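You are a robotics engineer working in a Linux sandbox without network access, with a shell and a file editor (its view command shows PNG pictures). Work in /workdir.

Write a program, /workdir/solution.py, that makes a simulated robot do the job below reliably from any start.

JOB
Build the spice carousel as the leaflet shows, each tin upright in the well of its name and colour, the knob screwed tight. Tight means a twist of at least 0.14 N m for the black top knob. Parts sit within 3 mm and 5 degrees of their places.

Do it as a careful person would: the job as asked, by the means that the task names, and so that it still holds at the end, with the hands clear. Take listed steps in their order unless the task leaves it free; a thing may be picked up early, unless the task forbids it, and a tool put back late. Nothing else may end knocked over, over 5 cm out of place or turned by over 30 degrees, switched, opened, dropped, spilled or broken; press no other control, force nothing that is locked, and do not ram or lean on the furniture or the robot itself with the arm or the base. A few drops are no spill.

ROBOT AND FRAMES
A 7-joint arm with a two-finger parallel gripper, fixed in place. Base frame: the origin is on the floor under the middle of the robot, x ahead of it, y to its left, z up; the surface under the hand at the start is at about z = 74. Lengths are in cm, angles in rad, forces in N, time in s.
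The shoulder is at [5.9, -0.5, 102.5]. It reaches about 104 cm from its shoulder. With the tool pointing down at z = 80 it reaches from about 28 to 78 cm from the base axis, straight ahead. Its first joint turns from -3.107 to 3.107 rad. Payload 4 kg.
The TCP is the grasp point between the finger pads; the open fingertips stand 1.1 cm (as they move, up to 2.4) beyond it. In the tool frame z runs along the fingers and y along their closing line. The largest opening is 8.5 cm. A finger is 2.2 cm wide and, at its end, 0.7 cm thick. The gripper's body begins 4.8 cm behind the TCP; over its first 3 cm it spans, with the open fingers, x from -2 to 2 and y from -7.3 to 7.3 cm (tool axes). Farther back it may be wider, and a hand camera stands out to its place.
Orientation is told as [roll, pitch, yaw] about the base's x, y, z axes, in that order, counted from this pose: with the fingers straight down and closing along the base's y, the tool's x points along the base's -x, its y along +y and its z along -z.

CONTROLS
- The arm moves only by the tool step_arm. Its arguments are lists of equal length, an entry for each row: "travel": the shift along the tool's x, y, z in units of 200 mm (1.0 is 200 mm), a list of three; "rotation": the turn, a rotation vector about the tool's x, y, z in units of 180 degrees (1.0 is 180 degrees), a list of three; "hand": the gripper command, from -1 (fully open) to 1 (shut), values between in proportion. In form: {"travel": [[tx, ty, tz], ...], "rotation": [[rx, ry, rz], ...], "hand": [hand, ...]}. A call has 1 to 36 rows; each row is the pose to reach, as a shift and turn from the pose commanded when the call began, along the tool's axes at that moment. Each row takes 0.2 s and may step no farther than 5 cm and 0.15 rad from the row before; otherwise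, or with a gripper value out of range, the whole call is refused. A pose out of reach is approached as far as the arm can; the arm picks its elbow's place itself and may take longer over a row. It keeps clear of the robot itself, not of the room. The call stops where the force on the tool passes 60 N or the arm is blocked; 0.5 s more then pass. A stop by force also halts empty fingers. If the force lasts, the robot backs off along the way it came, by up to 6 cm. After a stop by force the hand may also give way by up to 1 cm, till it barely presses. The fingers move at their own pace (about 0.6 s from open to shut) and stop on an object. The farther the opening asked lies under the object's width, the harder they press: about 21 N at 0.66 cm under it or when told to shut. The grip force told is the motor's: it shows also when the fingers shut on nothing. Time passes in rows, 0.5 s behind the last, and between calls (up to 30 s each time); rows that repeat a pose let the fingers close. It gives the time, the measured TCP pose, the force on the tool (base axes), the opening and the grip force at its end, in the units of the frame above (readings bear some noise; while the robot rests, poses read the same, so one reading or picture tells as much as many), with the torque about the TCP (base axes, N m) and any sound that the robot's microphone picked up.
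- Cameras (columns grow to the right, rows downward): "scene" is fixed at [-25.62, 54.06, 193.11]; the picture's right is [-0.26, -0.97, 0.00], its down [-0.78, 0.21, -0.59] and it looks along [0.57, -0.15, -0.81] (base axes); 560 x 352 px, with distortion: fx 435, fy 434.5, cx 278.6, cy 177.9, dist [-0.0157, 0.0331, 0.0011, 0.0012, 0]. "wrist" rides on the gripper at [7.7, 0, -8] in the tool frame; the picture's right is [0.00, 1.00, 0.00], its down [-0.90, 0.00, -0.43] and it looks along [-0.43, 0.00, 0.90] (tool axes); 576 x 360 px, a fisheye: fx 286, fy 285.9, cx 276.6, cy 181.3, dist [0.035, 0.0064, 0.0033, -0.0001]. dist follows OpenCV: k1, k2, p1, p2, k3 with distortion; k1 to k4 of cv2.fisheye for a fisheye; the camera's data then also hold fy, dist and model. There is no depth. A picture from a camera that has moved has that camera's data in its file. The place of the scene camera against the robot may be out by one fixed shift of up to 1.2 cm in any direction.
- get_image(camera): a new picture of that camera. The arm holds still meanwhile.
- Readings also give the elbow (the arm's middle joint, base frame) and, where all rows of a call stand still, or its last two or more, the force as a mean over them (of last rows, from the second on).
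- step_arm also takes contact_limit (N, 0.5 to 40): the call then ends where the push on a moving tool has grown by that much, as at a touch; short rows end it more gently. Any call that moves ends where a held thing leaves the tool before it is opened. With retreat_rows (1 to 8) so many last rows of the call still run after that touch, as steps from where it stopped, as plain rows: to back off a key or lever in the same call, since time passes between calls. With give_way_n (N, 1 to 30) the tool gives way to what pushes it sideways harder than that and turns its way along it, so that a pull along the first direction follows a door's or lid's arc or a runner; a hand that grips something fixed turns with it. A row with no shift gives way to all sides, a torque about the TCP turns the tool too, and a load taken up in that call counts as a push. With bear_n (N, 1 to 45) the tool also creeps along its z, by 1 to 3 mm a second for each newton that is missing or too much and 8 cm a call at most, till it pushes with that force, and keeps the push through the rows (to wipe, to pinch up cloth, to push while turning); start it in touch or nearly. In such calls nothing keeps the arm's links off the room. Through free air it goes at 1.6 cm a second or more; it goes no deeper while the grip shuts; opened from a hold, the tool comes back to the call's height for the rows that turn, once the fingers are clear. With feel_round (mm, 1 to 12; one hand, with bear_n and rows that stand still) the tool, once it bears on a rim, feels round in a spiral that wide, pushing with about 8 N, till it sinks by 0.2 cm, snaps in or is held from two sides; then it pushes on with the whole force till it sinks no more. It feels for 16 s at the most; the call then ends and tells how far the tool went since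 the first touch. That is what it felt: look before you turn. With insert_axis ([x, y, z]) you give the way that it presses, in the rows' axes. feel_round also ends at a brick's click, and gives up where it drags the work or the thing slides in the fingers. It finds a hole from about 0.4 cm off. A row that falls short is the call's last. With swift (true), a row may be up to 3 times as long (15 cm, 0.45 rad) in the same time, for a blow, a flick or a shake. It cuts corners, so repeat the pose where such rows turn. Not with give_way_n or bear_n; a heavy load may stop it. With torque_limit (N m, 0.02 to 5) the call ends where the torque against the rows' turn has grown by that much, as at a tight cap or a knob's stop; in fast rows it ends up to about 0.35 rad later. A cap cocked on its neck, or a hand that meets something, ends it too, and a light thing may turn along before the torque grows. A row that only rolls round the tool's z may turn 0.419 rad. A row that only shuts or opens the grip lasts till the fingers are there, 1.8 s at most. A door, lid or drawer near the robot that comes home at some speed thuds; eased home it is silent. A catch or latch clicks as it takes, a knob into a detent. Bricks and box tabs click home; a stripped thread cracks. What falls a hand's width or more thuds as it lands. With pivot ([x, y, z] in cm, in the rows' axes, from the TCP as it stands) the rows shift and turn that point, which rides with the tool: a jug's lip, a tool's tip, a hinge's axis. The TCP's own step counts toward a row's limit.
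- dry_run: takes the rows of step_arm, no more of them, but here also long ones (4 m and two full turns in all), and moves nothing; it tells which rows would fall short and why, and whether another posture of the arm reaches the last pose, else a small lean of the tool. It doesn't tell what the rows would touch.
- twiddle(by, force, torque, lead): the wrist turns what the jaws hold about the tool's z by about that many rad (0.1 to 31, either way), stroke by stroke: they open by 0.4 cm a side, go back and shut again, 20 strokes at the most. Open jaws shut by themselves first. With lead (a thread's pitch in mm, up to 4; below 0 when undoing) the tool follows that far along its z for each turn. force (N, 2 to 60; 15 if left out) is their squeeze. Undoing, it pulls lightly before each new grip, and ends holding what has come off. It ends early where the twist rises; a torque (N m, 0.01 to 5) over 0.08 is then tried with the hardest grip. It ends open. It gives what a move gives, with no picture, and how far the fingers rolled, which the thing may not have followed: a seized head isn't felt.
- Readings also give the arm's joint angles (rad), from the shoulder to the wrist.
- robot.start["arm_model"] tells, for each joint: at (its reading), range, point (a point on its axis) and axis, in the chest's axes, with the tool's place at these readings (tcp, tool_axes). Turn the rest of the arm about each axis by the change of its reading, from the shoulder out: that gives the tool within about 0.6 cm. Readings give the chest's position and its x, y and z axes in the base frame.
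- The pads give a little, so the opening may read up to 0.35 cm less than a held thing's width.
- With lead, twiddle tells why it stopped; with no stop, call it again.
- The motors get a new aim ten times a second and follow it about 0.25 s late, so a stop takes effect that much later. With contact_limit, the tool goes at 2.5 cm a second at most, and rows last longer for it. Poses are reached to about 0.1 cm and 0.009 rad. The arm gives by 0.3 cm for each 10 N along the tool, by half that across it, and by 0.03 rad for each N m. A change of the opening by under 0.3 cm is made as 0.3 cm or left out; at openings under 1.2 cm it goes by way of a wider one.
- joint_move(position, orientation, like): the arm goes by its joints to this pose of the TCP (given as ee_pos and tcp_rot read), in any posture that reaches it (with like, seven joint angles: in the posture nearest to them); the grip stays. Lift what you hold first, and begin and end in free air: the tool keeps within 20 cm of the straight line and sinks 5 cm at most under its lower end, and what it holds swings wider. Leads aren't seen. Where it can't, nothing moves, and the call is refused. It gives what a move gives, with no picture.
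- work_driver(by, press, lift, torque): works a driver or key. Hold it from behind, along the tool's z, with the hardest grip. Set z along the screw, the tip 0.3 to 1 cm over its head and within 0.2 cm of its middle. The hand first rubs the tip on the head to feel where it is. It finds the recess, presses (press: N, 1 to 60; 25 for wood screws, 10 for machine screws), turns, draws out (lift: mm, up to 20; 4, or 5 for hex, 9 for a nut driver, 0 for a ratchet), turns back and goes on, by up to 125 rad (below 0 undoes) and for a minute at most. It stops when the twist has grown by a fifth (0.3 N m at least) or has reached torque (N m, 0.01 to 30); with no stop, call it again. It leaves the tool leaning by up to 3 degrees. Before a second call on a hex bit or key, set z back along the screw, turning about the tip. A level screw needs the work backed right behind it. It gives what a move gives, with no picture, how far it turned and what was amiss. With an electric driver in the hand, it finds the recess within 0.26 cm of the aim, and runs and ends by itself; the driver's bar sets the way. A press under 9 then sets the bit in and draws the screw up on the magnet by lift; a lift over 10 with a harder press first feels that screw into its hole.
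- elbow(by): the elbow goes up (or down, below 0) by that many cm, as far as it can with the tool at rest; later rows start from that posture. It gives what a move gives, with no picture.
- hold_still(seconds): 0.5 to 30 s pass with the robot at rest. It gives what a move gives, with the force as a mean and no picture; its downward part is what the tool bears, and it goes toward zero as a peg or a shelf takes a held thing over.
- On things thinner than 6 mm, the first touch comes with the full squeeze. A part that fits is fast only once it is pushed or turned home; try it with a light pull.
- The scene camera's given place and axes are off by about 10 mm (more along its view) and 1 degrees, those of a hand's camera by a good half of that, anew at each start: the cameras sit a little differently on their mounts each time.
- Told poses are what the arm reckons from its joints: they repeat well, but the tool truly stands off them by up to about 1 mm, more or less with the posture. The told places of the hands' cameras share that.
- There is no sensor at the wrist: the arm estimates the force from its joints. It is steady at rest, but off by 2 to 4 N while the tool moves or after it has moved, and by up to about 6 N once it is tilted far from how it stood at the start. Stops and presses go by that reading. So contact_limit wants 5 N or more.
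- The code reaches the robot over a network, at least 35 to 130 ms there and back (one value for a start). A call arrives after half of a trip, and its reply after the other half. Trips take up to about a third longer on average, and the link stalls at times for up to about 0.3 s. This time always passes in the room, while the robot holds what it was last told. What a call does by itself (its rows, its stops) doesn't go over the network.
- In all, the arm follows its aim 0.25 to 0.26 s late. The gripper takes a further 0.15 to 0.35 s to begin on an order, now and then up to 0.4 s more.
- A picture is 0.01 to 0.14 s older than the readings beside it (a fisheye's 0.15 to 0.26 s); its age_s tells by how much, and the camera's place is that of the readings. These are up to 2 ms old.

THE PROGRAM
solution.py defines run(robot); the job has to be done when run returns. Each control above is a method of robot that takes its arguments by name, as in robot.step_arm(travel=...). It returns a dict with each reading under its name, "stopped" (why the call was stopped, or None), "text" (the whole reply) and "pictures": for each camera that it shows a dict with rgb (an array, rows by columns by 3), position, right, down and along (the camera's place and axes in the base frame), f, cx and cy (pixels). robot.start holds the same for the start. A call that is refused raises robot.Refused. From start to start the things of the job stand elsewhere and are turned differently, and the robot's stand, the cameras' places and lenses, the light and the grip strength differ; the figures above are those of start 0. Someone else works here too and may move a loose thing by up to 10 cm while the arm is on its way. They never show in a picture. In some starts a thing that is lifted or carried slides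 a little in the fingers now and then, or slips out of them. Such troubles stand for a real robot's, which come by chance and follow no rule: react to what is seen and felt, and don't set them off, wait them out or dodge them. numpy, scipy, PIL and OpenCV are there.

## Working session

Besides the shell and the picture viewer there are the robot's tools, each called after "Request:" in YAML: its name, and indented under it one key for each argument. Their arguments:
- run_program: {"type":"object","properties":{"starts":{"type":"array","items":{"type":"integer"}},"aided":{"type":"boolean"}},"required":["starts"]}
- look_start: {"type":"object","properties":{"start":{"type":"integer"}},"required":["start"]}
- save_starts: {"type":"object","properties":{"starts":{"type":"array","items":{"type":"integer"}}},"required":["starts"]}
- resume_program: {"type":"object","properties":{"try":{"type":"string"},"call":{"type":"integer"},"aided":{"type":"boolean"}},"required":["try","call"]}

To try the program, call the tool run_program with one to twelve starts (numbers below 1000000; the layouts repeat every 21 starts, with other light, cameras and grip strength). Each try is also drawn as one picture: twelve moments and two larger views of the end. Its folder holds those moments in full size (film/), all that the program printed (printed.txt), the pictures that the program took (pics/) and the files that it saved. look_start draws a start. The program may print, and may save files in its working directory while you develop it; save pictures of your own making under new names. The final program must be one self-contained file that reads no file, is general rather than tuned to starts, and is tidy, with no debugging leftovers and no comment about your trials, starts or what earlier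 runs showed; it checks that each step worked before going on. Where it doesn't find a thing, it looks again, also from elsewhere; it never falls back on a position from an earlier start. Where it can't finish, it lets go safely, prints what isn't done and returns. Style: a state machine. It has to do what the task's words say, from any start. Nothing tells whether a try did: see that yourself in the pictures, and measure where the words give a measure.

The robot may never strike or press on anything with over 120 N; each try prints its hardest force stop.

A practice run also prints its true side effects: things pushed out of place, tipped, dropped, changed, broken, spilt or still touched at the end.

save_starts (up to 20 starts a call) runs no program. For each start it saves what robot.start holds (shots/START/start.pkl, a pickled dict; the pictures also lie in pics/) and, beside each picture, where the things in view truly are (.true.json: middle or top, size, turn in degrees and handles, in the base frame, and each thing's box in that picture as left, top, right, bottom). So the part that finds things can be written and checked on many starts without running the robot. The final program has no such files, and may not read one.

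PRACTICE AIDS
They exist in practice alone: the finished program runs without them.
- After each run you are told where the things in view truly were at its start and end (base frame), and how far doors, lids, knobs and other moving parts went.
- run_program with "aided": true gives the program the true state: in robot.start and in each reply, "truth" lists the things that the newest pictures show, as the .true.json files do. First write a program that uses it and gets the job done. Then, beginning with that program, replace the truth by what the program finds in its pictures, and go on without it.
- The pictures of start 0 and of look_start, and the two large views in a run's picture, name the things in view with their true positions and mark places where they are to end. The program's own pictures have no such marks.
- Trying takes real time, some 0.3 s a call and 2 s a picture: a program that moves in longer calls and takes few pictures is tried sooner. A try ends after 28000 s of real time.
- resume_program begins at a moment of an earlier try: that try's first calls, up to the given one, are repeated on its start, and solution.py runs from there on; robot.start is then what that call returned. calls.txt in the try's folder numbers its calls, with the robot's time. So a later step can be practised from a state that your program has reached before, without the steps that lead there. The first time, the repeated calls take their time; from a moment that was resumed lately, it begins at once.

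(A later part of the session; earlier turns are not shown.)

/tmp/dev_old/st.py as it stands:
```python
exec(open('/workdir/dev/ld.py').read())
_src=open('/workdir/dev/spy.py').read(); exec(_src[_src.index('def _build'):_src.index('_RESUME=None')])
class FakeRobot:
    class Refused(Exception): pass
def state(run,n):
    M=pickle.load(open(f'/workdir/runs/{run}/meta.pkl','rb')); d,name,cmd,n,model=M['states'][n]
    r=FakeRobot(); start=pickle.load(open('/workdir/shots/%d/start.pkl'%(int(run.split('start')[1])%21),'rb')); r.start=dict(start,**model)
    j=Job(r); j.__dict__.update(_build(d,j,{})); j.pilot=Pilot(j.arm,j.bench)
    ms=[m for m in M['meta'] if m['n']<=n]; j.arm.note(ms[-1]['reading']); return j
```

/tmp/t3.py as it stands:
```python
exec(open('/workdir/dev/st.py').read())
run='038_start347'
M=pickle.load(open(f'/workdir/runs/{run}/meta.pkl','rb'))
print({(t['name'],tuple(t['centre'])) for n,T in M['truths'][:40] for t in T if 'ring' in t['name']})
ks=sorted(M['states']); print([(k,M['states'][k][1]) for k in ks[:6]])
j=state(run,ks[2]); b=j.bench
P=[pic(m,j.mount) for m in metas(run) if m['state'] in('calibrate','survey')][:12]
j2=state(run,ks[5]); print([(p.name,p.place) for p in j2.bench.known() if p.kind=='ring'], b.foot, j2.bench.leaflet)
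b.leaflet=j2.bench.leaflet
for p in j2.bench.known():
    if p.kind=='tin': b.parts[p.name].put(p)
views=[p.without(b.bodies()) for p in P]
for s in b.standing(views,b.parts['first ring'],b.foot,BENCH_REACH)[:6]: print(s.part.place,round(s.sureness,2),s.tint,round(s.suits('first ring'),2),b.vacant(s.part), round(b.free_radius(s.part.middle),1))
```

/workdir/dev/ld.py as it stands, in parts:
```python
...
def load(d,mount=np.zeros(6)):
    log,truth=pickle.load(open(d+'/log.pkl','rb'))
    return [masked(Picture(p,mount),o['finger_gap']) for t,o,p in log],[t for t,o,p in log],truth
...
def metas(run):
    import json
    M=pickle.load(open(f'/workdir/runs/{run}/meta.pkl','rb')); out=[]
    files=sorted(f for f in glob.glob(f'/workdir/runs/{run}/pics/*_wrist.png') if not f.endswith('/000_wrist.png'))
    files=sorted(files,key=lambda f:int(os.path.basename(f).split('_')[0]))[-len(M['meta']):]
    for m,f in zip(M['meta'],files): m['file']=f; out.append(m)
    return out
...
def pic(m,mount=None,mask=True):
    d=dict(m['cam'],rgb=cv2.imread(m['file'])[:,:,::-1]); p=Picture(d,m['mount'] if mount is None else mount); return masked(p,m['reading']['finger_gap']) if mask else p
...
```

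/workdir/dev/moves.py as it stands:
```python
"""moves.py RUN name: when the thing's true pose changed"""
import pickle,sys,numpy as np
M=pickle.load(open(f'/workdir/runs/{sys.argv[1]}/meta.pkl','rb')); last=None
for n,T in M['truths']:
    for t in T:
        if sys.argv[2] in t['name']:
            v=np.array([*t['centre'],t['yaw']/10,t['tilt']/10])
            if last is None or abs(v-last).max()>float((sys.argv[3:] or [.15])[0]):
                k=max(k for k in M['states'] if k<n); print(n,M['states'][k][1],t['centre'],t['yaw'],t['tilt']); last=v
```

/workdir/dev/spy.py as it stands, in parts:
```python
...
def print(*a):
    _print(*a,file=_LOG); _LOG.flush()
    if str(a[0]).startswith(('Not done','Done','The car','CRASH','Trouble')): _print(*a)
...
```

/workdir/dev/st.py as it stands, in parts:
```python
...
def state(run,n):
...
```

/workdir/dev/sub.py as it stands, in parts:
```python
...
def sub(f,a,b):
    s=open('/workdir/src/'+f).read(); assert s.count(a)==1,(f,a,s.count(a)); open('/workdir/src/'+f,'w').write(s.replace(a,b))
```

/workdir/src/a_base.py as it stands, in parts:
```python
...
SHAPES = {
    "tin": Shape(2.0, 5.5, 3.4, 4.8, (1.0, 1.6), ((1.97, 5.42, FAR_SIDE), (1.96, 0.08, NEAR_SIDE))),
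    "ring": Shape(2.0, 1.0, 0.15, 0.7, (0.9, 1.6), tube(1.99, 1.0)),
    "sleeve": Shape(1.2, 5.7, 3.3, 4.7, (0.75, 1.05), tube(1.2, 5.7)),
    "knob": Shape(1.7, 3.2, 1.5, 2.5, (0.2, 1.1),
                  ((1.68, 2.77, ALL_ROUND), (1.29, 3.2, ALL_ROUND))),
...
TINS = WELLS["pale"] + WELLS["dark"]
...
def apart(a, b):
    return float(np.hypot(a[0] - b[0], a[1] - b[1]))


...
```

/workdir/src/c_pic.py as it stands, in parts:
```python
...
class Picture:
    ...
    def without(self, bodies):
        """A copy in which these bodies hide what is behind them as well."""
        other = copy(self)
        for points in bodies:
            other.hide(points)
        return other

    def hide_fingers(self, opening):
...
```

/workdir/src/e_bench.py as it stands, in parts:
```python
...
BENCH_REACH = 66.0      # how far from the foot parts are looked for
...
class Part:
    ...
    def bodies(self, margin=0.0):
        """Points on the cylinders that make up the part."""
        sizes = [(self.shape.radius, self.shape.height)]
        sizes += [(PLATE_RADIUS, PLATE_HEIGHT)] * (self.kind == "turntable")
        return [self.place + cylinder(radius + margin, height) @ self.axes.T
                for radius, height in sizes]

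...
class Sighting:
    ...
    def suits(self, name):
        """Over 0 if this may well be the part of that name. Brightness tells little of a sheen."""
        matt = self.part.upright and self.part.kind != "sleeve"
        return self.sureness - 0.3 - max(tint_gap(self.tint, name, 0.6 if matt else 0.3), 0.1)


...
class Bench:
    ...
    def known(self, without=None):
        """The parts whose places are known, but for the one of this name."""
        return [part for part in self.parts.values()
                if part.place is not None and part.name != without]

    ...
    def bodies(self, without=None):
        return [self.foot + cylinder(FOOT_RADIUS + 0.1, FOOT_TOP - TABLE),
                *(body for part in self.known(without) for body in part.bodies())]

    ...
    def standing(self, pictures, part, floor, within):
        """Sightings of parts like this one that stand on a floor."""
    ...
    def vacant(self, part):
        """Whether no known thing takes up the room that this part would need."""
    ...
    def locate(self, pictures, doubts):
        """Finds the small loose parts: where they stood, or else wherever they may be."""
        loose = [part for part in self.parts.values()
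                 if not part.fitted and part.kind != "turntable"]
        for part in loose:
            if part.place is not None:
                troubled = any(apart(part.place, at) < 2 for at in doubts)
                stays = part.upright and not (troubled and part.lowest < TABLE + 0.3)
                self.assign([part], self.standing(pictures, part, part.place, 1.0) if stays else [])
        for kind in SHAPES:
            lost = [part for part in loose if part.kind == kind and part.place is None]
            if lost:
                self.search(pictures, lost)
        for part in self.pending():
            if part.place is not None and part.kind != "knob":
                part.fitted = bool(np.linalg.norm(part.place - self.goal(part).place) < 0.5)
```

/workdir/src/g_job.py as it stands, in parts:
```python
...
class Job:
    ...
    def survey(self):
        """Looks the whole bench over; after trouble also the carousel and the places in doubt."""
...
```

```bash
cd /workdir; cat >> /tmp/t3.py <<'E'
j1=state(run,40)
for p in j1.bench.parts.values():
    q=j2.bench.parts[p.name]
    if p.place is None or apart(p.place,q.place)>.3: print('first survey',p.name,p.place,'second',q.place)
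j=state(run,ks[2]); b=j.bench; b.leaflet=j2.bench.leaflet
views=[p.without(b.bodies()) for p in P]
for s in b.standing(views,b.parts['garlic'],b.foot,BENCH_REACH)[:20]:
    best=max(TINS,key=s.suits); print(s.part.place,round(s.sureness,2),s.tint,best,round(s.suits(best),2),b.vacant(s.part))
E
python3 /tmp/t3.py | tail -24
```

```text
[ 2.77 29.04 74.  ] 0.47 [-0.09  0.12  0.86] -0.16 True 30.0
[95.77 77.79 74.  ] 0.43 [0.03 0.03 0.11] -0.3 False -21.9
first survey second ring None second [76.5  -4.11 74.  ]
first survey nutmeg [76.77 -4.21 74.  ] second [44.12 72.01 74.  ]
[ 78.27 -15.71  74.  ] 0.95 [-0.22  0.33  0.45] garlic 0.55 True
[97.39 20.79 74.  ] 0.88 [-0.67  0.91 -0.28] caraway 0.48 True
[40.77 29.66 74.  ] 0.85 [-1.12  0.38 -0.21] cardamom 0.45 True
[31.77 65.66 74.  ] 0.84 [-0.24  0.38  0.09] mustard 0.44 True
[62.27  0.16 74.  ] 0.84 [0.16 0.5  0.23] ginger 0.44 True
[22.64 54.16 74.  ] 0.84 [-0.09 -0.96 -0.03] turmeric 0.43 True
[49.14 22.91 74.  ] 0.82 [ 0.96  0.26 -0.34] chilli 0.41 True
[59.27 11.04 74.  ] 0.82 [-0.86 -0.22 -0.33] fennel 0.42 True
[52.14 12.91 74.  ] 0.8 [-0.23  0.35 -0.61] nigella 0.38 True
[27.27 58.79 74.  ] 0.77 [ 0.34 -0.57 -0.1 ] mace 0.36 True
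[15.52 62.54 74.  ] 0.73 [ 0.16  1.04 -0.21] sumac 0.33 True
[76.77 -4.21 74.  ] 0.7 [-0.01  0.03  0.04] nutmeg 0.14 True
[106.39  75.54  74.  ] 0.66 [9. 9. 9.] sumac -12.81 False
[39.77 55.54 74.  ] 0.58 [ 0.36 -0.5  -0.6 ] mace 0.01 False
[47.02 50.16 74.  ] 0.53 [-0.57 -0.17 -0.87] fennel -0.14 False
[44.89 55.04 74.  ] 0.53 [ 0.1  -0.06 -0.87] nutmeg -0.11 False
[44.14 72.04 74.  ] 0.5 [ 0.12  0.03 -0.09] nutmeg 0.03 True
[93.14 69.66 74.  ] 0.5 [-0.02 -0.03 -0.13] nutmeg 0.01 False
[ 9.02 80.16 74.  ] 0.49 [-0.24  0.36 -0.6 ] nigella 0.06 True
[77.89 23.41 74.  ] 0.49 [ 0.06  0.22 -0.47] nutmeg 0.02 False
```

```bash
cd /workdir; for a in "330 fennel" "331 chilli" "332 nutmeg" "335 nutmeg" "334 mustard" "346 fennel"; do set -- $a; echo "## $a"; python3 dev/moves.py 038_start$1 $2 | head -3; grep -B7 "Trouble in reach" runs/038_start$1/log.txt | grep -E "joint_move|sight" | tail -2| cut -c1-100; done
```

```text
## 330 fennel
1 find_foot [53.8, -9.1, 76.7] 169.0 0
162 reach [46.5, -4.6, 76.7] 169.0 0
217 grasp [46.5, -4.7, 84.8] 169.0 0
   #161 joint_move  t301 [53.66 -9.17 87.73] F [ 0.9 -1.1  2.3] gap 5.43 
  sight fennel [-0.64  0.06  0.  ] 6 49
## 331 chilli
1 find_foot [53.9, 7.8, 76.7] 64.0 0
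208 reach [62.0, 2.3, 76.7] 60.0 0
263 grasp [62.0, 2.3, 84.8] 60.0 0
   #207 joint_move  t351 [53.79  7.78 87.75] F [-0.1  1.4 -0.4] gap 5.41 
  sight chilli [-0.2   0.24 -0.  ] 4 48
## 332 nutmeg
1 find_foot [20.4, 67.0, 76.7] 90.0 0
141 reach [20.6, 75.3, 76.7] 92.0 0
196 grasp [20.8, 75.4, 76.8] 92.0 0
   #140 joint_move  t252 [20.36 67.   87.71] F [0.5 0.8 1.9] gap 5.45 
  sight nutmeg [-0.05 -0.12  0.  ] 6 48
## 335 nutmeg
1 find_foot [13.5, 59.0, 76.7] 22.0 0
136 reach [19.8, 60.8, 76.7] 20.0 0
192 grasp [19.8, 60.7, 84.7] 19.0 0
   #135 joint_move  t266 [13.52 59.11 87.7 ] F [ 0.7 -1.   1.9] gap 5.44 
  sight nutmeg [0. 0. 0.] 0 49
## 334 mustard
1 find_foot [30.5, 25.9, 76.7] 3.0 0
525 grasp [30.6, 25.9, 84.8] 3.0 0
526 carry [60.7, 21.6, 98.2] -72.0 0
   #468 joint_move  t774 [31.88 26.12 87.7 ] F [-0.4  0.8  1. ] gap 5.45 
  sight mustard [-0.76  0.12 -0.  ] 9 47
## 346 fennel
1 find_foot [92.6, 1.3, 76.7] 70.0 0
157 reach [85.4, -1.5, 76.7] 70.0 0
212 grasp [85.4, -1.5, 84.7] 70.0 0
   #156 joint_move  t296 [91.97  1.06 87.96] F [-2.3 -0.1 -2.7] gap 5.45 
  sight fennel [0. 0. 0.] 0 55
```

```bash
cd /workdir; grep -h -A6 "== tighten" runs/036_start296/log.txt | cut -c1-330; for r in runs/038_*; do echo $r $(grep -c twiddle $r/log.txt) $(grep -o "fingers rolled: [-0-9.]*" $r/log.txt | cut -d' ' -f3| tr '\n' ' '); done
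```

```text
== tighten after #598 ('knob', 0, '') 1126s
   #599 twiddle {'by': 25, 'force': 20, 'torque': 0.3, 'lead': 1.5} t1105 [54.53 37.59 98.16] F [-0.3 -0.4  1. ] gap 4.93 mean force: [-1.12, -0.53, 1.48] | fingers rolled: 14.137 | strokes: 6
   #600 twiddle {'by': 25, 'force': 20, 'torque': 0.3, 'lead': 1.5} t1167 [54.39 37.59 98.  ] F [-1.2 -0.4  1.1] gap 4.93 mean force: [-1.25, -0.28, 0.89] | fingers rolled: 12.392 | strokes: 5
   #601 twiddle {'by': 25, 'force': 20, 'torque': 0.3, 'lead': 1.5} t1234 [54.37 37.62 98.03] F [ 0.2 -0.6  0.8] gap 4.93 mean force: [0.13, -0.56, 0.77] | fingers rolled: 9.652 | strokes: 6 | stopped: the twist at the wrist rose to the torque asked for
   #602 twiddle {'by': 25, 'force': 20, 'torque': 0.3, 'lead': 1.5} t1246 [54.4  37.71 98.09] F [-0.8 -0.6 -0.4] gap 4.93 mean force: [-1.05, -0.63, -0.11] | fingers rolled: 0.017 | strokes: 2 | stopped: the twist at the wrist rose to the torque asked for
  knob left 0.04
== confirm after #604 ('knob', 0, '') 1408s
runs/038_start330 4 13.963 12.566 9.442 0.017
runs/038_start331 4 13.963 12.566 9.652 0.017
runs/038_start332 4 14.137 12.566 9.652 0.017
runs/038_start333 0
runs/038_start334 4 13.963 12.566 9.652 0.017
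runs/038_start335 4 14.312 12.566 8.762 0.035
runs/038_start342 4 14.312 12.566 8.762 0.035
runs/038_start343 4 14.486 12.566 8.762 0.017
runs/038_start344 4 14.137 12.566 8.762 0.035
runs/038_start345 4 13.963 12.566 9.634 0.035
runs/038_start346 4 13.963 12.566 9.634 0.017
runs/038_start347 4 14.137 12.566 9.442 0.035
```

```bash
cd /workdir; python3 dev/moves.py 036_start296 foot; cat > /tmp/e5.py <<'E'
exec(open('/workdir/dev/sub.py').read())
sub('e_bench.py','''        for kind in SHAPES:
            lost''','''        for kind in ("ring", "tin", "sleeve", "knob", "collar"):    # a ring may pass for a tin's lid
            lost''')
E
python3 /tmp/e5.py; python3 - <<'E'
exec(open('/workdir/dev/st.py').read())
import io,contextlib
for run in sorted(glob.glob('/workdir/runs/038_*'))+sorted(glob.glob('/workdir/runs/036_*')):
    run=run.split('/')[-1]
    M=pickle.load(open(f'/workdir/runs/{run}/meta.pkl','rb')); ks=sorted(M['states'])
    k=next(k for k in ks if M['states'][k][1]=='survey'); k2=next(k for k in ks if M['states'][k][1] in('reach','haul_foot'))
    j=state(run,k); ref=state(run,k2)
    ms=metas(run); j.views=[pic(m,j.mount) for m in ms if m['state']=='calibrate'][-3:]
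    for p in j.views: p.hide_fingers(8.5)
    q=[pic(m,j.mount) for m in ms if m['n']>k and m['state']=='survey']
    for p in q: p.hide_fingers(8.5)
    j.look_down=lambda *a,**k:q.pop(0)
    with contextlib.redirect_stdout(io.StringIO()):
        try: j.survey()
        except Trouble as e: pass
    bad=[(p.name,p.place) for p in j.bench.parts.values() if p.place is None or min(apart(p.place,o.place) for o in ref.bench.known() if o.name==p.name or p.kind==o.kind=='ring')>.4]
    print(run,bad)
E
```

```text
1 find_foot [54.5, 37.7, 84.3] -39.0 0
601 tighten [54.4, 37.7, 84.3] -49.0 0
602 tighten [54.3, 37.7, 84.3] -55.0 0
038_start330 []
038_start331 []
038_start332 []
038_start333 []
038_start334 []
038_start335 []
038_start342 []
038_start343 []
038_start344 []
038_start345 []
038_start346 []
038_start347 []
036_start228 []
036_start294 []
036_start295 []
036_start296 []
036_start297 []
036_start298 []
036_start299 []
036_start301 []
036_start303 []
036_start304 []
036_start305 []
036_start312 []
```

```bash
cd /workdir; sed -i 's|"knob", "collar"):    # a ring may pass for a tin.s lid|"knob", "collar"):    # a ring may pass for a lid|' src/e_bench.py; python3 dev/build.py final; awk 'length>100{print FNR": "length}' solution.py; grep -n "print(\|DEV\|open(" solution.py; cp -r src /tmp/src_v7; cp solution.py /tmp/solution_v7.py
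```

```text
1932:        print(f"Not done: {', '.join(undone)} not fitted." if undone else "The carousel is built.")
1939:                print(f"Trouble in {state.__name__}: {trouble}.")
```

Request:
run_program:
  starts: [420,421,422,423,424,425,426,427,428,429,430,431]

```text
start 420: the program ran to its end; ended at 1126 s after 570 calls; force stops 0; side effects: none; picture: runs/039_start420/film.png
truly, at the start (base frame, cm): carousel foot middle [58.1, 34.0, 84.3], turned 145.0 degrees; chilli tin middle [96.8, 19.7, 76.7], turned -91.0 degrees; turmeric tin middle [33.6, 25.5, 76.7], turned 142.0 degrees; fennel tin middle [69.6, -5.5, 76.7], turned -53.0 degrees; nutmeg tin middle [25.6, 40.6, 76.7], turned 128.0 degrees; mace tin middle [15.8, 43.3, 76.7], turned -147.0 degrees; caraway tin middle [51.6, 15.0, 76.7], turned 19.0 degrees; pale wooden turntable middle [45.2, 53.6, 75.8], turned -47.0 degrees; white bearing ring middle [30.3, 58.0, 74.5], turned 40.0 degrees; sumac tin middle [17.9, 56.0, 76.7], turned -131.0 degrees; ginger tin middle [94.4, 1.1, 76.7], turned 32.0 degrees; cardamom tin middle [23.6, 50.9, 76.7], turned -140.0 degrees; garlic tin middle [87.7, 14.1, 76.7], turned -67.0 degrees; nigella tin middle [62.4, -0.4, 76.7], turned -138.0 degrees; mustard tin middle [33.2, 66.9, 76.7], turned 21.0 degrees; dark wooden turntable middle [72.9, 20.9, 75.8], turned -44.0 degrees
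truly, at the end (base frame, cm): carousel foot middle [58.1, 33.9, 84.3], turned 145.0 degrees; chilli tin middle [52.4, 33.2, 80.8], turned -128.0 degrees; turmeric tin middle [55.9, 28.6, 80.8], turned 134.0 degrees; fennel tin middle [61.6, 29.3, 80.8], turned 36.0 degrees; nutmeg tin middle [63.9, 34.7, 80.8], turned 121.0 degrees; mace tin middle [60.4, 39.3, 80.8], turned 168.0 degrees; caraway tin middle [54.7, 38.5, 80.8], turned -11.0 degrees; pale wooden turntable middle [58.1, 34.0, 79.3], turned -83.0 degrees; sumac tin middle [54.5, 29.5, 91.2], turned 124.0 degrees; ginger tin middle [60.2, 28.6, 91.2], turned 174.0 degrees; cardamom tin middle [63.8, 33.0, 91.2], turned -140.0 degrees; garlic tin middle [61.8, 38.4, 91.2], turned -46.0 degrees; nigella tin middle [56.1, 39.3, 91.2], turned -63.0 degrees; mustard tin middle [52.4, 35.0, 91.2], turned -12.0 degrees; dark wooden turntable middle [58.1, 34.0, 89.7], turned -39.0 degrees; long steel spacer middle [58.0, 34.0, 84.0], turned -113.0 degrees
The carousel is built.

start 421: the program ran to its end; ended at 1074 s after 533 calls; force stops 0; side effects: none; picture: runs/039_start421/film.png
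truly, at the start (base frame, cm): carousel foot middle [42.4, -23.9, 84.3], turned -48.0 degrees; chilli tin middle [11.5, -37.5, 76.7], turned -71.0 degrees; turmeric tin middle [49.2, -5.8, 76.7], turned 167.0 degrees; fennel tin middle [18.8, -17.1, 76.7], turned -76.0 degrees; nutmeg tin middle [74.4, 2.0, 76.7], turned -122.0 degrees; mace tin middle [53.3, 11.0, 76.7], turned -117.0 degrees; caraway tin middle [7.2, -48.4, 76.7], turned -85.0 degrees; pale wooden turntable middle [60.9, -13.7, 75.8], turned -132.0 degrees; white bearing ring middle [44.4, 3.6, 74.5], turned 85.0 degrees; sumac tin middle [72.5, 20.1, 76.7], turned 154.0 degrees; ginger tin middle [21.4, -29.8, 76.7], turned -90.0 degrees; cardamom tin middle [59.6, 18.7, 76.7], turned 85.0 degrees; garlic tin middle [11.9, -62.4, 76.7], turned -164.0 degrees; nigella tin middle [3.3, -40.1, 76.7], turned 79.0 degrees; mustard tin middle [35.4, -3.6, 76.7], turned -131.0 degrees; dark wooden turntable middle [29.8, -41.3, 75.8], turned -138.0 degrees
truly, at the end (base frame, cm): carousel foot middle [42.5, -23.8, 84.3], turned -48.0 degrees; chilli tin middle [39.1, -19.0, 80.8], turned 19.0 degrees; turmeric tin middle [36.7, -24.3, 80.8], turned 144.0 degrees; fennel tin middle [40.1, -29.1, 80.8], turned -129.0 degrees; nutmeg tin middle [45.8, -28.5, 80.8], turned 149.0 degrees; pale wooden turntable middle [42.5, -23.8, 79.3], turned -144.0 degrees; sumac tin middle [36.8, -22.8, 91.2], turned 49.0 degrees; ginger tin middle [38.9, -28.2, 91.2], turned -68.0 degrees; cardamom tin middle [44.5, -29.2, 91.2], turned -35.0 degrees; garlic tin middle [48.2, -24.8, 91.2], turned -120.0 degrees; nigella tin middle [46.2, -19.4, 91.2], turned -177.0 degrees; mustard tin middle [40.6, -18.4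, 91.2], turned -156.0 degrees; dark wooden turntable middle [42.5, -23.8, 89.7], turned -99.0 degrees; brass collar middle [42.5, -23.8, 92.5], turned 48.0 degrees; black top knob middle [42.5, -23.8, 95.3], turned 83.0 degrees; carousel leaflet middle [68.7, -42.0, 87.3], turned -130.0 degrees
The carousel is built.

start 422: the program ran to its end; ended at 1123 s after 559 calls; force stops 0; side effects: none; picture: runs/039_start422/film.png
truly, at the start (base frame, cm): carousel foot middle [54.5, 37.7, 84.3], turned -39.0 degrees; chilli tin middle [80.2, 12.6, 76.7], turned 8.0 degrees; turmeric tin middle [38.7, 24.4, 76.7], turned 12.0 degrees; fennel tin middle [88.5, 19.4, 76.7], turned 25.0 degrees; nutmeg tin middle [35.8, 34.9, 76.7], turned -135.0 degrees; mace tin middle [29.2, 63.2, 76.7], turned -148.0 degrees; caraway tin middle [51.8, 18.3, 76.7], turned -80.0 degrees; pale wooden turntable middle [41.7, 53.2, 75.8], turned -51.0 degrees; white bearing ring middle [27.8, 35.9, 74.5], turned 69.0 degrees; sumac tin middle [38.1, 71.0, 76.7], turned -97.0 degrees; ginger tin middle [73.3, -3.0, 76.7], turned -121.0 degrees; cardamom tin middle [23.2, 45.9, 76.7], turned -119.0 degrees; garlic tin middle [72.0, 7.2, 76.7], turned 4.0 degrees; nigella tin middle [88.9, 5.7, 76.7], turned -79.0 degrees; mustard tin middle [20.1, 60.5, 76.7], turned 104.0 degrees; dark wooden turntable middle [68.6, 23.3, 75.8], turned -45.0 degrees
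truly, at the end (base frame, cm): carousel foot middle [54.5, 37.7, 84.3], turned -39.0 degrees; chilli tin middle [48.9, 36.8, 80.9], turned -44.0 degrees; turmeric tin middle [52.5, 32.3, 80.8], turned 12.0 degrees; fennel tin middle [58.2, 33.2, 80.8], turned 85.0 degrees; nutmeg tin middle [60.3, 38.5, 80.8], turned 151.0 degrees; mace tin middle [56.7, 43.1, 80.8], turned 130.0 degrees; caraway tin middle [50.8, 42.2, 80.9], turned -11.0 degrees; pale wooden turntable middle [54.5, 37.7, 79.3], turned -81.0 degrees; sumac tin middle [51.7, 32.8, 91.2], turned 166.0 degrees; ginger tin middle [57.4, 32.7, 91.2], turned -38.0 degrees; cardamom tin middle [60.3, 37.6, 91.2], turned 145.0 degrees; garlic tin middle [57.5, 42.6, 91.2], turned 26.0 degrees; nigella tin middle [51.7, 42.8, 91.2], turned -41.0 degrees; mustard tin middle [48.7, 37.8, 91.2], turned 66.0 degrees; dark wooden turntable middle [54.6, 37.7, 89.7], turned -31.0 degrees; long steel spacer middle [54.5, 37.7, 84.0], turned -105.0 degrees
Trouble in grasp: the mace is not where it should be.
The carousel is built.

start 423: the program ran to its end; ended at 1025 s after 508 calls; force stops 0; side effects: none; picture: runs/039_start423/film.png
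truly, at the start (base frame, cm): carousel foot middle [43.3, 19.8, 84.3], turned -40.0 degrees; chilli tin middle [70.8, -14.9, 76.7], turned 134.0 degrees; turmeric tin middle [5.0, 53.5, 76.7], turned -123.0 degrees; fennel tin middle [67.4, -9.2, 76.7], turned -180.0 degrees; nutmeg tin middle [17.1, 39.0, 76.7], turned -145.0 degrees; mace tin middle [21.6, 57.3, 76.7], turned -118.0 degrees; caraway tin middle [55.8, 7.5, 76.7], turned -32.0 degrees; pale wooden turntable middle [35.6, 44.9, 75.8], turned -43.0 degrees; white bearing ring middle [45.3, 60.0, 74.5], turned 113.0 degrees; sumac tin middle [16.1, 30.4, 76.7], turned -38.0 degrees; ginger tin middle [57.3, -0.3, 76.7], turned -129.0 degrees; cardamom tin middle [31.3, 31.0, 76.7], turned 38.0 degrees; garlic tin middle [82.4, 11.2, 76.7], turned -65.0 degrees; nigella tin middle [54.7, -9.7, 76.7], turned -35.0 degrees; mustard tin middle [15.8, 50.0, 76.7], turned -15.0 degrees; dark wooden turntable middle [67.7, 17.2, 75.8], turned -45.0 degrees
truly, at the end (base frame, cm): carousel foot middle [43.2, 19.9, 84.3], turned -48.0 degrees; chilli tin middle [37.3, 20.1, 80.8], turned -157.0 degrees; turmeric tin middle [40.2, 15.0, 80.8], turned 170.0 degrees; mace tin middle [46.1, 25.0, 80.8], turned -168.0 degrees; caraway tin middle [40.4, 25.1, 80.8], turned -68.0 degrees; pale wooden turntable middle [43.2, 20.0, 79.3], turned -91.0 degrees; sumac tin middle [39.1, 15.9, 91.2], turned -141.0 degrees; ginger tin middle [44.7, 14.5, 91.2], turned -113.0 degrees; cardamom tin middle [48.7, 18.6, 91.2], turned -103.0 degrees; garlic tin middle [47.2, 24.2, 91.2], turned -48.0 degrees; nigella tin middle [41.6, 25.6, 91.2], turned 42.0 degrees; mustard tin middle [37.5, 21.5, 91.2], turned -69.0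 degrees; dark wooden turntable middle [43.2, 20.0, 89.7], turned -44.0 degrees; brass collar middle [43.2, 20.0, 92.5], turned -112.0 degrees; black top knob middle [43.2, 19.9, 95.3], turned 79.0 degrees
The carousel is built.

start 424: the program ran to its end; ended at 1138 s after 565 calls; force stops 0; side effects: none; picture: runs/039_start424/film.png
truly, at the start (base frame, cm): carousel foot middle [58.2, 33.3, 84.3], turned 48.0 degrees; chilli tin middle [85.8, -9.0, 76.7], turned -18.0 degrees; turmeric tin middle [27.7, 55.8, 76.7], turned -92.0 degrees; fennel tin middle [76.8, -8.0, 76.7], turned -151.0 degrees; nutmeg tin middle [20.9, 59.7, 76.7], turned -159.0 degrees; mace tin middle [19.7, 40.6, 76.7], turned -164.0 degrees; caraway tin middle [74.6, -16.0, 76.7], turned -94.0 degrees; pale wooden turntable middle [43.8, 48.1, 75.8], turned -45.0 degrees; white bearing ring middle [44.4, 28.3, 74.5], turned 92.0 degrees; sumac tin middle [30.3, 37.1, 76.7], turned -115.0 degrees; ginger tin middle [71.1, -2.3, 76.7], turned -142.0 degrees; cardamom tin middle [22.5, 47.5, 76.7], turned -154.0 degrees; garlic tin middle [62.9, -7.5, 76.7], turned 66.0 degrees; nigella tin middle [81.0, 8.1, 76.7], turned -39.0 degrees; mustard tin middle [9.9, 58.2, 76.7], turned 164.0 degrees; dark wooden turntable middle [72.1, 19.8, 75.8], turned -45.0 degrees
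truly, at the end (base frame, cm): carousel foot middle [58.1, 33.3, 84.3], turned 44.0 degrees; chilli tin middle [52.4, 33.9, 80.8], turned -52.0 degrees; turmeric tin middle [54.7, 28.7, 80.9], turned -134.0 degrees; fennel tin middle [60.5, 28.0, 80.8], turned -74.0 degrees; nutmeg tin middle [64.0, 32.7, 80.8], turned 130.0 degrees; pale wooden turntable middle [58.1, 33.3, 79.3], turned -96.0 degrees; sumac tin middle [53.9, 29.5, 91.2], turned 162.0 degrees; ginger tin middle [59.4, 27.7, 91.2], turned -84.0 degrees; cardamom tin middle [63.7, 31.5, 91.2], turned 85.0 degrees; garlic tin middle [62.5, 37.2, 91.2], turned 81.0 degrees; nigella tin middle [57.0, 39.0, 91.2], turned -19.0 degrees; mustard tin middle [52.8, 35.2, 91.2], turned 99.0 degrees; dark wooden turntable middle [58.2, 33.3, 89.7], turned -48.0 degrees; long steel spacer middle [58.1, 33.3, 84.0], turned -173.0 degrees; brass collar middle [58.2, 33.3, 92.5], turned -103.0 degrees; black top knob middle [58.1, 33.3, 95.3], turned 60.0 degrees
Trouble in grasp: the second ring is not where it should be.
The carousel is built.

start 425: the program ran to its end; ended at 1055 s after 520 calls; force stops 0; side effects: none; picture: runs/039_start425/film.png
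truly, at the start (base frame, cm): carousel foot middle [49.7, 19.8, 84.3], turned 136.0 degrees; chilli tin middle [75.9, -5.2, 76.7], turned 172.0 degrees; turmeric tin middle [39.9, 8.4, 76.7], turned 130.0 degrees; fennel tin middle [84.7, -2.9, 76.7], turned -138.0 degrees; nutmeg tin middle [26.6, 62.2, 76.7], turned 2.0 degrees; mace tin middle [37.1, 58.3, 76.7], turned -80.0 degrees; caraway tin middle [44.1, 3.1, 76.7], turned 95.0 degrees; pale wooden turntable middle [40.1, 37.3, 75.8], turned -44.0 degrees; white bearing ring middle [17.6, 34.8, 74.5], turned -177.0 degrees; sumac tin middle [7.2, 43.5, 76.7], turned 139.0 degrees; ginger tin middle [78.4, -16.1, 76.7], turned 119.0 degrees; cardamom tin middle [27.4, 50.2, 76.7], turned 1.0 degrees; garlic tin middle [65.9, -15.3, 76.7], turned -154.0 degrees; nigella tin middle [94.6, 1.7, 76.7], turned -54.0 degrees; mustard tin middle [19.6, 56.7, 76.7], turned -157.0 degrees; dark wooden turntable middle [67.5, 10.0, 75.8], turned -47.0 degrees
truly, at the end (base frame, cm): carousel foot middle [49.7, 19.7, 84.3], turned 136.0 degrees; chilli tin middle [44.0, 20.7, 80.8], turned -136.0 degrees; turmeric tin middle [45.9, 15.3, 80.8], turned 138.0 degrees; fennel tin middle [51.7, 14.3, 80.8], turned -79.0 degrees; nutmeg tin middle [55.5, 18.7, 80.8], turned -107.0 degrees; pale wooden turntable middle [49.7, 19.8, 79.3], turned -100.0 degrees; sumac tin middle [45.4, 15.9, 91.2], turned 12.0 degrees; ginger tin middle [50.8, 14.1, 91.2], turned 149.0 degrees; cardamom tin middle [55.1, 17.8, 91.2], turned -110.0 degrees; garlic tin middle [54.0, 23.5, 91.2], turned -132.0 degrees; nigella tin middle [48.5, 25.3, 91.2], turned 72.0 degrees; mustard tin middle [44.2, 21.6, 91.2], turned 148.0 degrees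; dark wooden turntable middle [49.7, 19.7, 89.7], turned -49.0 degrees; long steel spacer middle [49.7, 19.7, 84.0], turned 31.0 degrees; brass collar middle [49.7, 19.7, 92.5], turned -25.0 degrees; black top knob middle [49.7, 19.7, 95.3], turned 52.0 degrees
The carousel is built.

start 426: the program ran to its end; ended at 1053 s after 541 calls; force stops 0; side effects: none; picture: runs/039_start426/film.png
truly, at the start (base frame, cm): carousel foot middle [50.8, 29.0, 84.3], turned -44.0 degrees; chilli tin middle [76.2, -0.4, 76.7], turned 55.0 degrees; turmeric tin middle [34.8, 68.0, 76.7], turned -146.0 degrees; fennel tin middle [58.7, 0.0, 76.7], turned 69.0 degrees; nutmeg tin middle [22.3, 55.9, 76.7], turned -73.0 degrees; mace tin middle [19.7, 48.1, 76.7], turned -46.0 degrees; caraway tin middle [52.6, 9.9, 76.7], turned -26.0 degrees; pale wooden turntable middle [42.5, 49.0, 75.8], turned -43.0 degrees; white bearing ring middle [36.1, 21.2, 74.5], turned -103.0 degrees; sumac tin middle [30.6, 61.2, 76.7], turned 175.0 degrees; ginger tin middle [95.8, 15.6, 76.7], turned -64.0 degrees; cardamom tin middle [27.7, 40.9, 76.7], turned -144.0 degrees; garlic tin middle [69.8, -8.5, 76.7], turned 45.0 degrees; nigella tin middle [81.2, 12.7, 76.7], turned 79.0 degrees; mustard tin middle [20.9, 33.5, 76.7], turned -14.0 degrees; dark wooden turntable middle [66.8, 18.5, 75.8], turned -44.0 degrees
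truly, at the end (base frame, cm): carousel foot middle [50.8, 29.0, 84.3], turned -44.0 degrees; turmeric tin middle [47.8, 24.1, 80.8], turned 161.0 degrees; fennel tin middle [53.6, 23.8, 80.8], turned 151.0 degrees; nutmeg tin middle [56.6, 28.8, 80.8], turned 175.0 degrees; pale wooden turntable middle [50.8, 29.0, 79.3], turned -92.0 degrees; sumac tin middle [47.1, 24.5, 91.2], turned 77.0 degrees; ginger tin middle [52.8, 23.6, 91.2], turned 34.0 degrees; cardamom tin middle [56.4, 28.0, 91.2], turned 111.0 degrees; garlic tin middle [54.4, 33.4, 91.2], turned 68.0 degrees; nigella tin middle [48.7, 34.3, 91.2], turned 108.0 degrees; mustard tin middle [45.0, 29.9, 91.2], turned -46.0 degrees; dark wooden turntable middle [50.8, 29.0, 89.7], turned -39.0 degrees; brass collar middle [50.8, 29.0, 92.5], turned 25.0 degrees; black top knob middle [50.8, 29.0, 95.3], turned -56.0 degrees
The carousel is built.

start 427: the program ran to its end; ended at 1346 s after 725 calls; force stops 0; side effects: none; picture: runs/039_start427/film.png
truly, at the start (base frame, cm): carousel foot middle [53.4, 22.3, 84.3], turned -45.0 degrees; chilli tin middle [43.3, -0.1, 76.7], turned 110.0 degrees; turmeric tin middle [29.8, 18.8, 76.7], turned -144.0 degrees; fennel tin middle [68.7, -16.7, 76.7], turned 152.0 degrees; nutmeg tin middle [11.9, 46.8, 76.7], turned -171.0 degrees; mace tin middle [24.8, 24.2, 76.7], turned 22.0 degrees; caraway tin middle [50.9, -4.3, 76.7], turned -154.0 degrees; pale wooden turntable middle [39.2, 37.5, 75.8], turned -124.0 degrees; white bearing ring middle [18.5, 27.9, 74.5], turned -122.0 degrees; sumac tin middle [19.8, 42.6, 76.7], turned -133.0 degrees; ginger tin middle [80.4, -11.0, 76.7], turned 121.0 degrees;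 cardamom tin middle [38.9, 58.4, 76.7], turned 37.0 degrees; garlic tin middle [75.6, -26.4, 76.7], turned -159.0 degrees; nigella tin middle [57.1, -1.3, 76.7], turned 146.0 degrees; mustard tin middle [19.7, 53.4, 76.7], turned -75.0 degrees; dark wooden turntable middle [71.3, 9.3, 75.8], turned 115.0 degrees
truly, at the end (base frame, cm): carousel foot middle [53.4, 22.2, 84.3], turned -45.0 degrees; fennel tin middle [50.4, 17.4, 80.8], turned 93.0 degrees; nutmeg tin middle [56.2, 17.1, 80.9], turned -172.0 degrees; mace tin middle [59.3, 22.0, 80.8], turned -17.0 degrees; pale wooden turntable middle [53.4, 22.3, 79.3], turned -152.0 degrees; sumac tin middle [56.9, 26.8, 91.2], turned -166.0 degrees; ginger tin middle [51.3, 27.7, 91.2], turned 155.0 degrees; cardamom tin middle [47.7, 23.2, 91.2], turned -66.0 degrees; garlic tin middle [49.7, 17.8, 91.2], turned -124.0 degrees; nigella tin middle [55.4, 16.9, 91.2], turned 167.0 degrees; mustard tin middle [59.1, 21.5, 91.2], turned -129.0 degrees; dark wooden turntable middle [53.4, 22.3, 89.7], turned 141.0 degrees; brass collar middle [53.3, 22.3, 92.5], turned -81.0 degrees; black top knob middle [53.4, 22.2, 95.3], turned -24.0 degrees; carousel leaflet middle [73.9, 42.0, 87.3], turned -42.0 degrees
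Trouble in carry: stopped on the way: the held thing left the tool; the commanded pose is now the measured one.
Trouble in grasp: stopped in lifting: stopped in row 6: the held thing left the tool; the commanded pose is now the measured one.
Trouble in grasp: stopped in lifting: stopped in row 7: the held thing left the tool; the commanded pose is now the measured one.
The carousel is built.

start 428: the program ran to its end; ended at 1093 s after 520 calls; force stops 0; side effects: none; picture: runs/039_start428/film.png
truly, at the start (base frame, cm): carousel foot middle [51.9, 35.1, 84.3], turned 130.0 degrees; chilli tin middle [81.7, 15.7, 76.7], turned -64.0 degrees; turmeric tin middle [2.5, 56.3, 76.7], turned 14.0 degrees; fennel tin middle [82.5, 1.4, 76.7], turned -150.0 degrees; nutmeg tin middle [26.4, 39.0, 76.7], turned -116.0 degrees; mace tin middle [24.0, 30.4, 76.7], turned 40.0 degrees; caraway tin middle [66.7, -14.6, 76.7], turned 96.0 degrees; pale wooden turntable middle [36.8, 48.1, 75.8], turned -45.0 degrees; white bearing ring middle [13.2, 46.6, 74.5], turned 101.0 degrees; sumac tin middle [20.7, 54.8, 76.7], turned 83.0 degrees; ginger tin middle [65.4, 0.4, 76.7], turned -179.0 degrees; cardamom tin middle [12.9, 70.2, 76.7], turned 166.0 degrees; garlic tin middle [76.1, -5.8, 76.7], turned 43.0 degrees; nigella tin middle [90.1, 24.0, 76.7], turned -26.0 degrees; mustard tin middle [35.3, 72.0, 76.7], turned 63.0 degrees; dark wooden turntable middle [65.0, 21.0, 75.8], turned -43.0 degrees
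truly, at the end (base frame, cm): carousel foot middle [51.9, 35.0, 84.3], turned 129.0 degrees; chilli tin middle [46.1, 35.0, 80.8], turned -177.0 degrees; turmeric tin middle [49.0, 30.0, 80.8], turned -84.0 degrees; caraway tin middle [48.9, 40.1, 80.8], turned -175.0 degrees; pale wooden turntable middle [51.9, 35.0, 79.3], turned -90.0 degrees; sumac tin middle [48.8, 30.1, 91.2], turned -14.0 degrees; ginger tin middle [54.6, 29.9, 91.2], turned -104.0 degrees; cardamom tin middle [57.7, 34.7, 91.2], turned 46.0 degrees; garlic tin middle [55.0, 39.9, 91.2], turned 72.0 degrees; nigella tin middle [49.3, 40.1, 91.2], turned -5.0 degrees; mustard tin middle [46.2, 35.2, 91.2], turned 29.0 degrees; dark wooden turntable middle [51.9, 35.0, 89.7], turned -32.0 degrees; brass collar middle [51.9, 35.0, 92.5], turned 13.0 degrees; black top knob middle [51.9, 35.0, 95.3], turned 149.0 degrees; carousel leaflet middle [71.4, 47.0, 87.3], turned -46.0 degrees
The carousel is built.

start 429: the program ran to its end; ended at 1159 s after 615 calls; force stops 0; side effects: none; picture: runs/039_start429/film.png
truly, at the start (base frame, cm): carousel foot middle [55.2, 31.6, 84.3], turned 33.0 degrees; chilli tin middle [78.8, 7.5, 76.7], turned 70.0 degrees; turmeric tin middle [13.0, 64.9, 76.7], turned -69.0 degrees; fennel tin middle [83.2, 28.4, 76.7], turned -39.0 degrees; nutmeg tin middle [14.2, 42.4, 76.7], turned -174.0 degrees; mace tin middle [24.4, 53.5, 76.7], turned 5.0 degrees; caraway tin middle [73.1, -15.9, 76.7], turned 19.0 degrees; pale wooden turntable middle [40.0, 44.9, 75.8], turned -45.0 degrees; white bearing ring middle [36.4, 61.9, 74.5], turned -29.0 degrees; sumac tin middle [16.2, 57.1, 76.7], turned -34.0 degrees; ginger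 tin middle [74.7, -5.3, 76.7], turned -133.0 degrees; cardamom tin middle [30.1, 32.5, 76.7], turned -41.0 degrees; garlic tin middle [62.3, -1.3, 76.7], turned 164.0 degrees; nigella tin middle [82.4, -8.4, 76.7], turned -127.0 degrees; mustard tin middle [22.3, 34.9, 76.7], turned 141.0 degrees; dark wooden turntable middle [68.6, 16.3, 75.8], turned -45.0 degrees
truly, at the end (base frame, cm): carousel foot middle [55.2, 31.6, 84.3], turned 33.0 degrees; chilli tin middle [49.5, 30.8, 80.8], turned -42.0 degrees; turmeric tin middle [53.1, 26.2, 80.8], turned -114.0 degrees; fennel tin middle [58.8, 27.0, 80.8], turned 14.0 degrees; nutmeg tin middle [61.0, 32.3, 80.8], turned 81.0 degrees; pale wooden turntable middle [55.3, 31.6, 79.3], turned -82.0 degrees; sumac tin middle [51.5, 27.1, 91.2], turned -139.0 degrees; ginger tin middle [57.3, 26.2, 91.2], turned -58.0 degrees; cardamom tin middle [60.9, 30.7, 91.2], turned -138.0 degrees; garlic tin middle [58.9, 36.0, 91.2], turned 178.0 degrees; nigella tin middle [53.2, 37.0, 91.2], turned -83.0 degrees; mustard tin middle [49.5, 32.4, 91.2], turned 108.0 degrees; dark wooden turntable middle [55.3, 31.5, 89.7], turned -39.0 degrees; long steel spacer middle [55.3, 31.6, 84.0], turned 152.0 degrees; brass collar middle [55.2, 31.6, 92.5], turned 127.0 degrees; black top knob middle [55.2, 31.6, 95.3], turned -97.0 degrees
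Trouble in grasp: stopped in lifting: stopped in row 7: the held thing left the tool; the commanded pose is now the measured one.
Trouble in grasp: the second ring is not where it should be.
The carousel is built.

start 430: the program ran to its end; ended at 1068 s after 511 calls; force stops 0; side effects: none; picture: runs/039_start430/film.png
truly, at the start (base frame, cm): carousel foot middle [55.8, 31.7, 84.3], turned -34.0 degrees; chilli tin middle [63.9, -2.5, 76.7], turned -48.0 degrees; turmeric tin middle [37.2, 70.1, 76.7], turned -167.0 degrees; fennel tin middle [92.6, 1.3, 76.7], turned 70.0 degrees; nutmeg tin middle [21.3, 63.7, 76.7], turned 132.0 degrees; mace tin middle [39.9, 57.2, 76.7], turned 147.0 degrees; caraway tin middle [80.5, 23.8, 76.7], turned -160.0 degrees; pale wooden turntable middle [33.5, 41.5, 75.8], turned -56.0 degrees; white bearing ring middle [36.1, 19.5, 74.5], turned 51.0 degrees; sumac tin middle [6.9, 47.6, 76.7], turned -50.0 degrees; ginger tin middle [65.2, -10.8, 76.7], turned 165.0 degrees; cardamom tin middle [21.6, 53.2, 76.7], turned 125.0 degrees; garlic tin middle [75.6, -14.3, 76.7], turned 15.0 degrees; nigella tin middle [84.7, 6.8, 76.7], turned -135.0 degrees; mustard tin middle [40.7, 25.6, 76.7], turned 46.0 degrees; dark wooden turntable middle [68.6, 16.3, 75.8], turned -45.0 degrees
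truly, at the end (base frame, cm): carousel foot middle [55.9, 31.7, 84.3], turned -34.0 degrees; chilli tin middle [50.4, 33.1, 80.8], turned -4.0 degrees; turmeric tin middle [52.0, 27.6, 80.9], turned 135.0 degrees; fennel tin middle [57.6, 26.1, 80.8], turned 131.0 degrees; nutmeg tin middle [61.6, 30.3, 80.8], turned 6.0 degrees; mace tin middle [60.0, 35.9, 80.8], turned 96.0 degrees; caraway tin middle [54.3, 37.2, 80.8], turned 156.0 degrees; pale wooden turntable middle [55.9, 31.7, 79.3], turned -104.0 degrees; sumac tin middle [52.1, 27.3, 91.2], turned -175.0 degrees; ginger tin middle [57.8, 26.4, 91.2], turned -119.0 degrees; cardamom tin middle [61.6, 30.7, 91.2], turned 6.0 degrees; garlic tin middle [59.7, 36.1, 91.2], turned 44.0 degrees; nigella tin middle [54.1, 37.2, 91.2], turned -107.0 degrees; mustard tin middle [50.3, 32.9, 91.2], turned -3.0 degrees; dark wooden turntable middle [55.9, 31.8, 89.7], turned -41.0 degrees; long steel spacer middle [55.9, 31.7, 84.0], turned 82.0 degrees
The carousel is built.

start 431: the program ran to its end; ended at 1095 s after 533 calls; force stops 0; side effects: none; picture: runs/039_start431/film.png
truly, at the start (base frame, cm): carousel foot middle [56.2, 34.1, 84.3], turned -48.0 degrees; chilli tin middle [49.2, 22.9, 76.7], turned -144.0 degrees; turmeric tin middle [22.7, 54.1, 76.7], turned 40.0 degrees; fennel tin middle [59.3, 11.0, 76.7], turned 123.0 degrees; nutmeg tin middle [44.1, 72.2, 76.7], turned -129.0 degrees; mace tin middle [27.4, 58.8, 76.7], turned 22.0 degrees; caraway tin middle [97.4, 20.8, 76.7], turned 120.0 degrees; pale wooden turntable middle [41.7, 50.9, 75.8], turned -35.0 degrees; white bearing ring middle [32.4, 39.6, 74.5], turned -39.0 degrees; sumac tin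 middle [15.6, 62.5, 76.7], turned 121.0 degrees; ginger tin middle [62.2, 0.3, 76.7], turned 16.0 degrees; cardamom tin middle [40.9, 29.6, 76.7], turned -155.0 degrees; garlic tin middle [78.3, -15.7, 76.7], turned 31.0 degrees; nigella tin middle [52.2, 12.9, 76.7], turned -40.0 degrees; mustard tin middle [31.8, 65.7, 76.7], turned -95.0 degrees; dark wooden turntable middle [76.2, 17.9, 75.8], turned -21.0 degrees
truly, at the end (base frame, cm): carousel foot middle [56.2, 34.1, 84.3], turned -50.0 degrees; chilli tin middle [50.5, 34.6, 80.8], turned -111.0 degrees; turmeric tin middle [52.9, 29.4, 80.9], turned -10.0 degrees; caraway tin middle [53.8, 39.4, 80.8], turned 115.0 degrees; pale wooden turntable middle [56.2, 34.1, 79.3], turned -96.0 degrees; sumac tin middle [52.9, 29.5, 91.2], turned 18.0 degrees; ginger tin middle [58.6, 29.0, 91.2], turned 39.0 degrees; cardamom tin middle [61.9, 33.7, 91.2], turned -166.0 degrees; garlic tin middle [59.5, 38.9, 91.2], turned 63.0 degrees; nigella tin middle [53.8, 39.3, 91.2], turned 23.0 degrees; mustard tin middle [50.5, 34.7, 91.2], turned -132.0 degrees; dark wooden turntable middle [56.2, 34.1, 89.7], turned -35.0 degrees; brass collar middle [56.2, 34.1, 92.5], turned -30.0 degrees; black top knob middle [56.2, 34.1, 95.3], turned 91.0 degrees
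The carousel is built.
```

```bash
cd /workdir; ls runs/039_start420 runs/039_start420/film | head -40; ls runs/039_start420/pics | tail -3; python3 -c "
from PIL import Image; print(Image.open('/workdir/runs/039_start420/film.png').size)"
```

```text
runs/039_start420:
calls.txt
film
film.png
pics
printed.txt
solution.py

runs/039_start420/film:
00_0s.png
01_40s.png
02_99s.png
03_127s.png
04_192s.png
05_243s.png
06_357s.png
07_441s.png
08_612s.png
09_755s.png
10_1035s.png
11_1126s.png
616_wrist.png
619_wrist.json
619_wrist.png
(1280, 1000)
```

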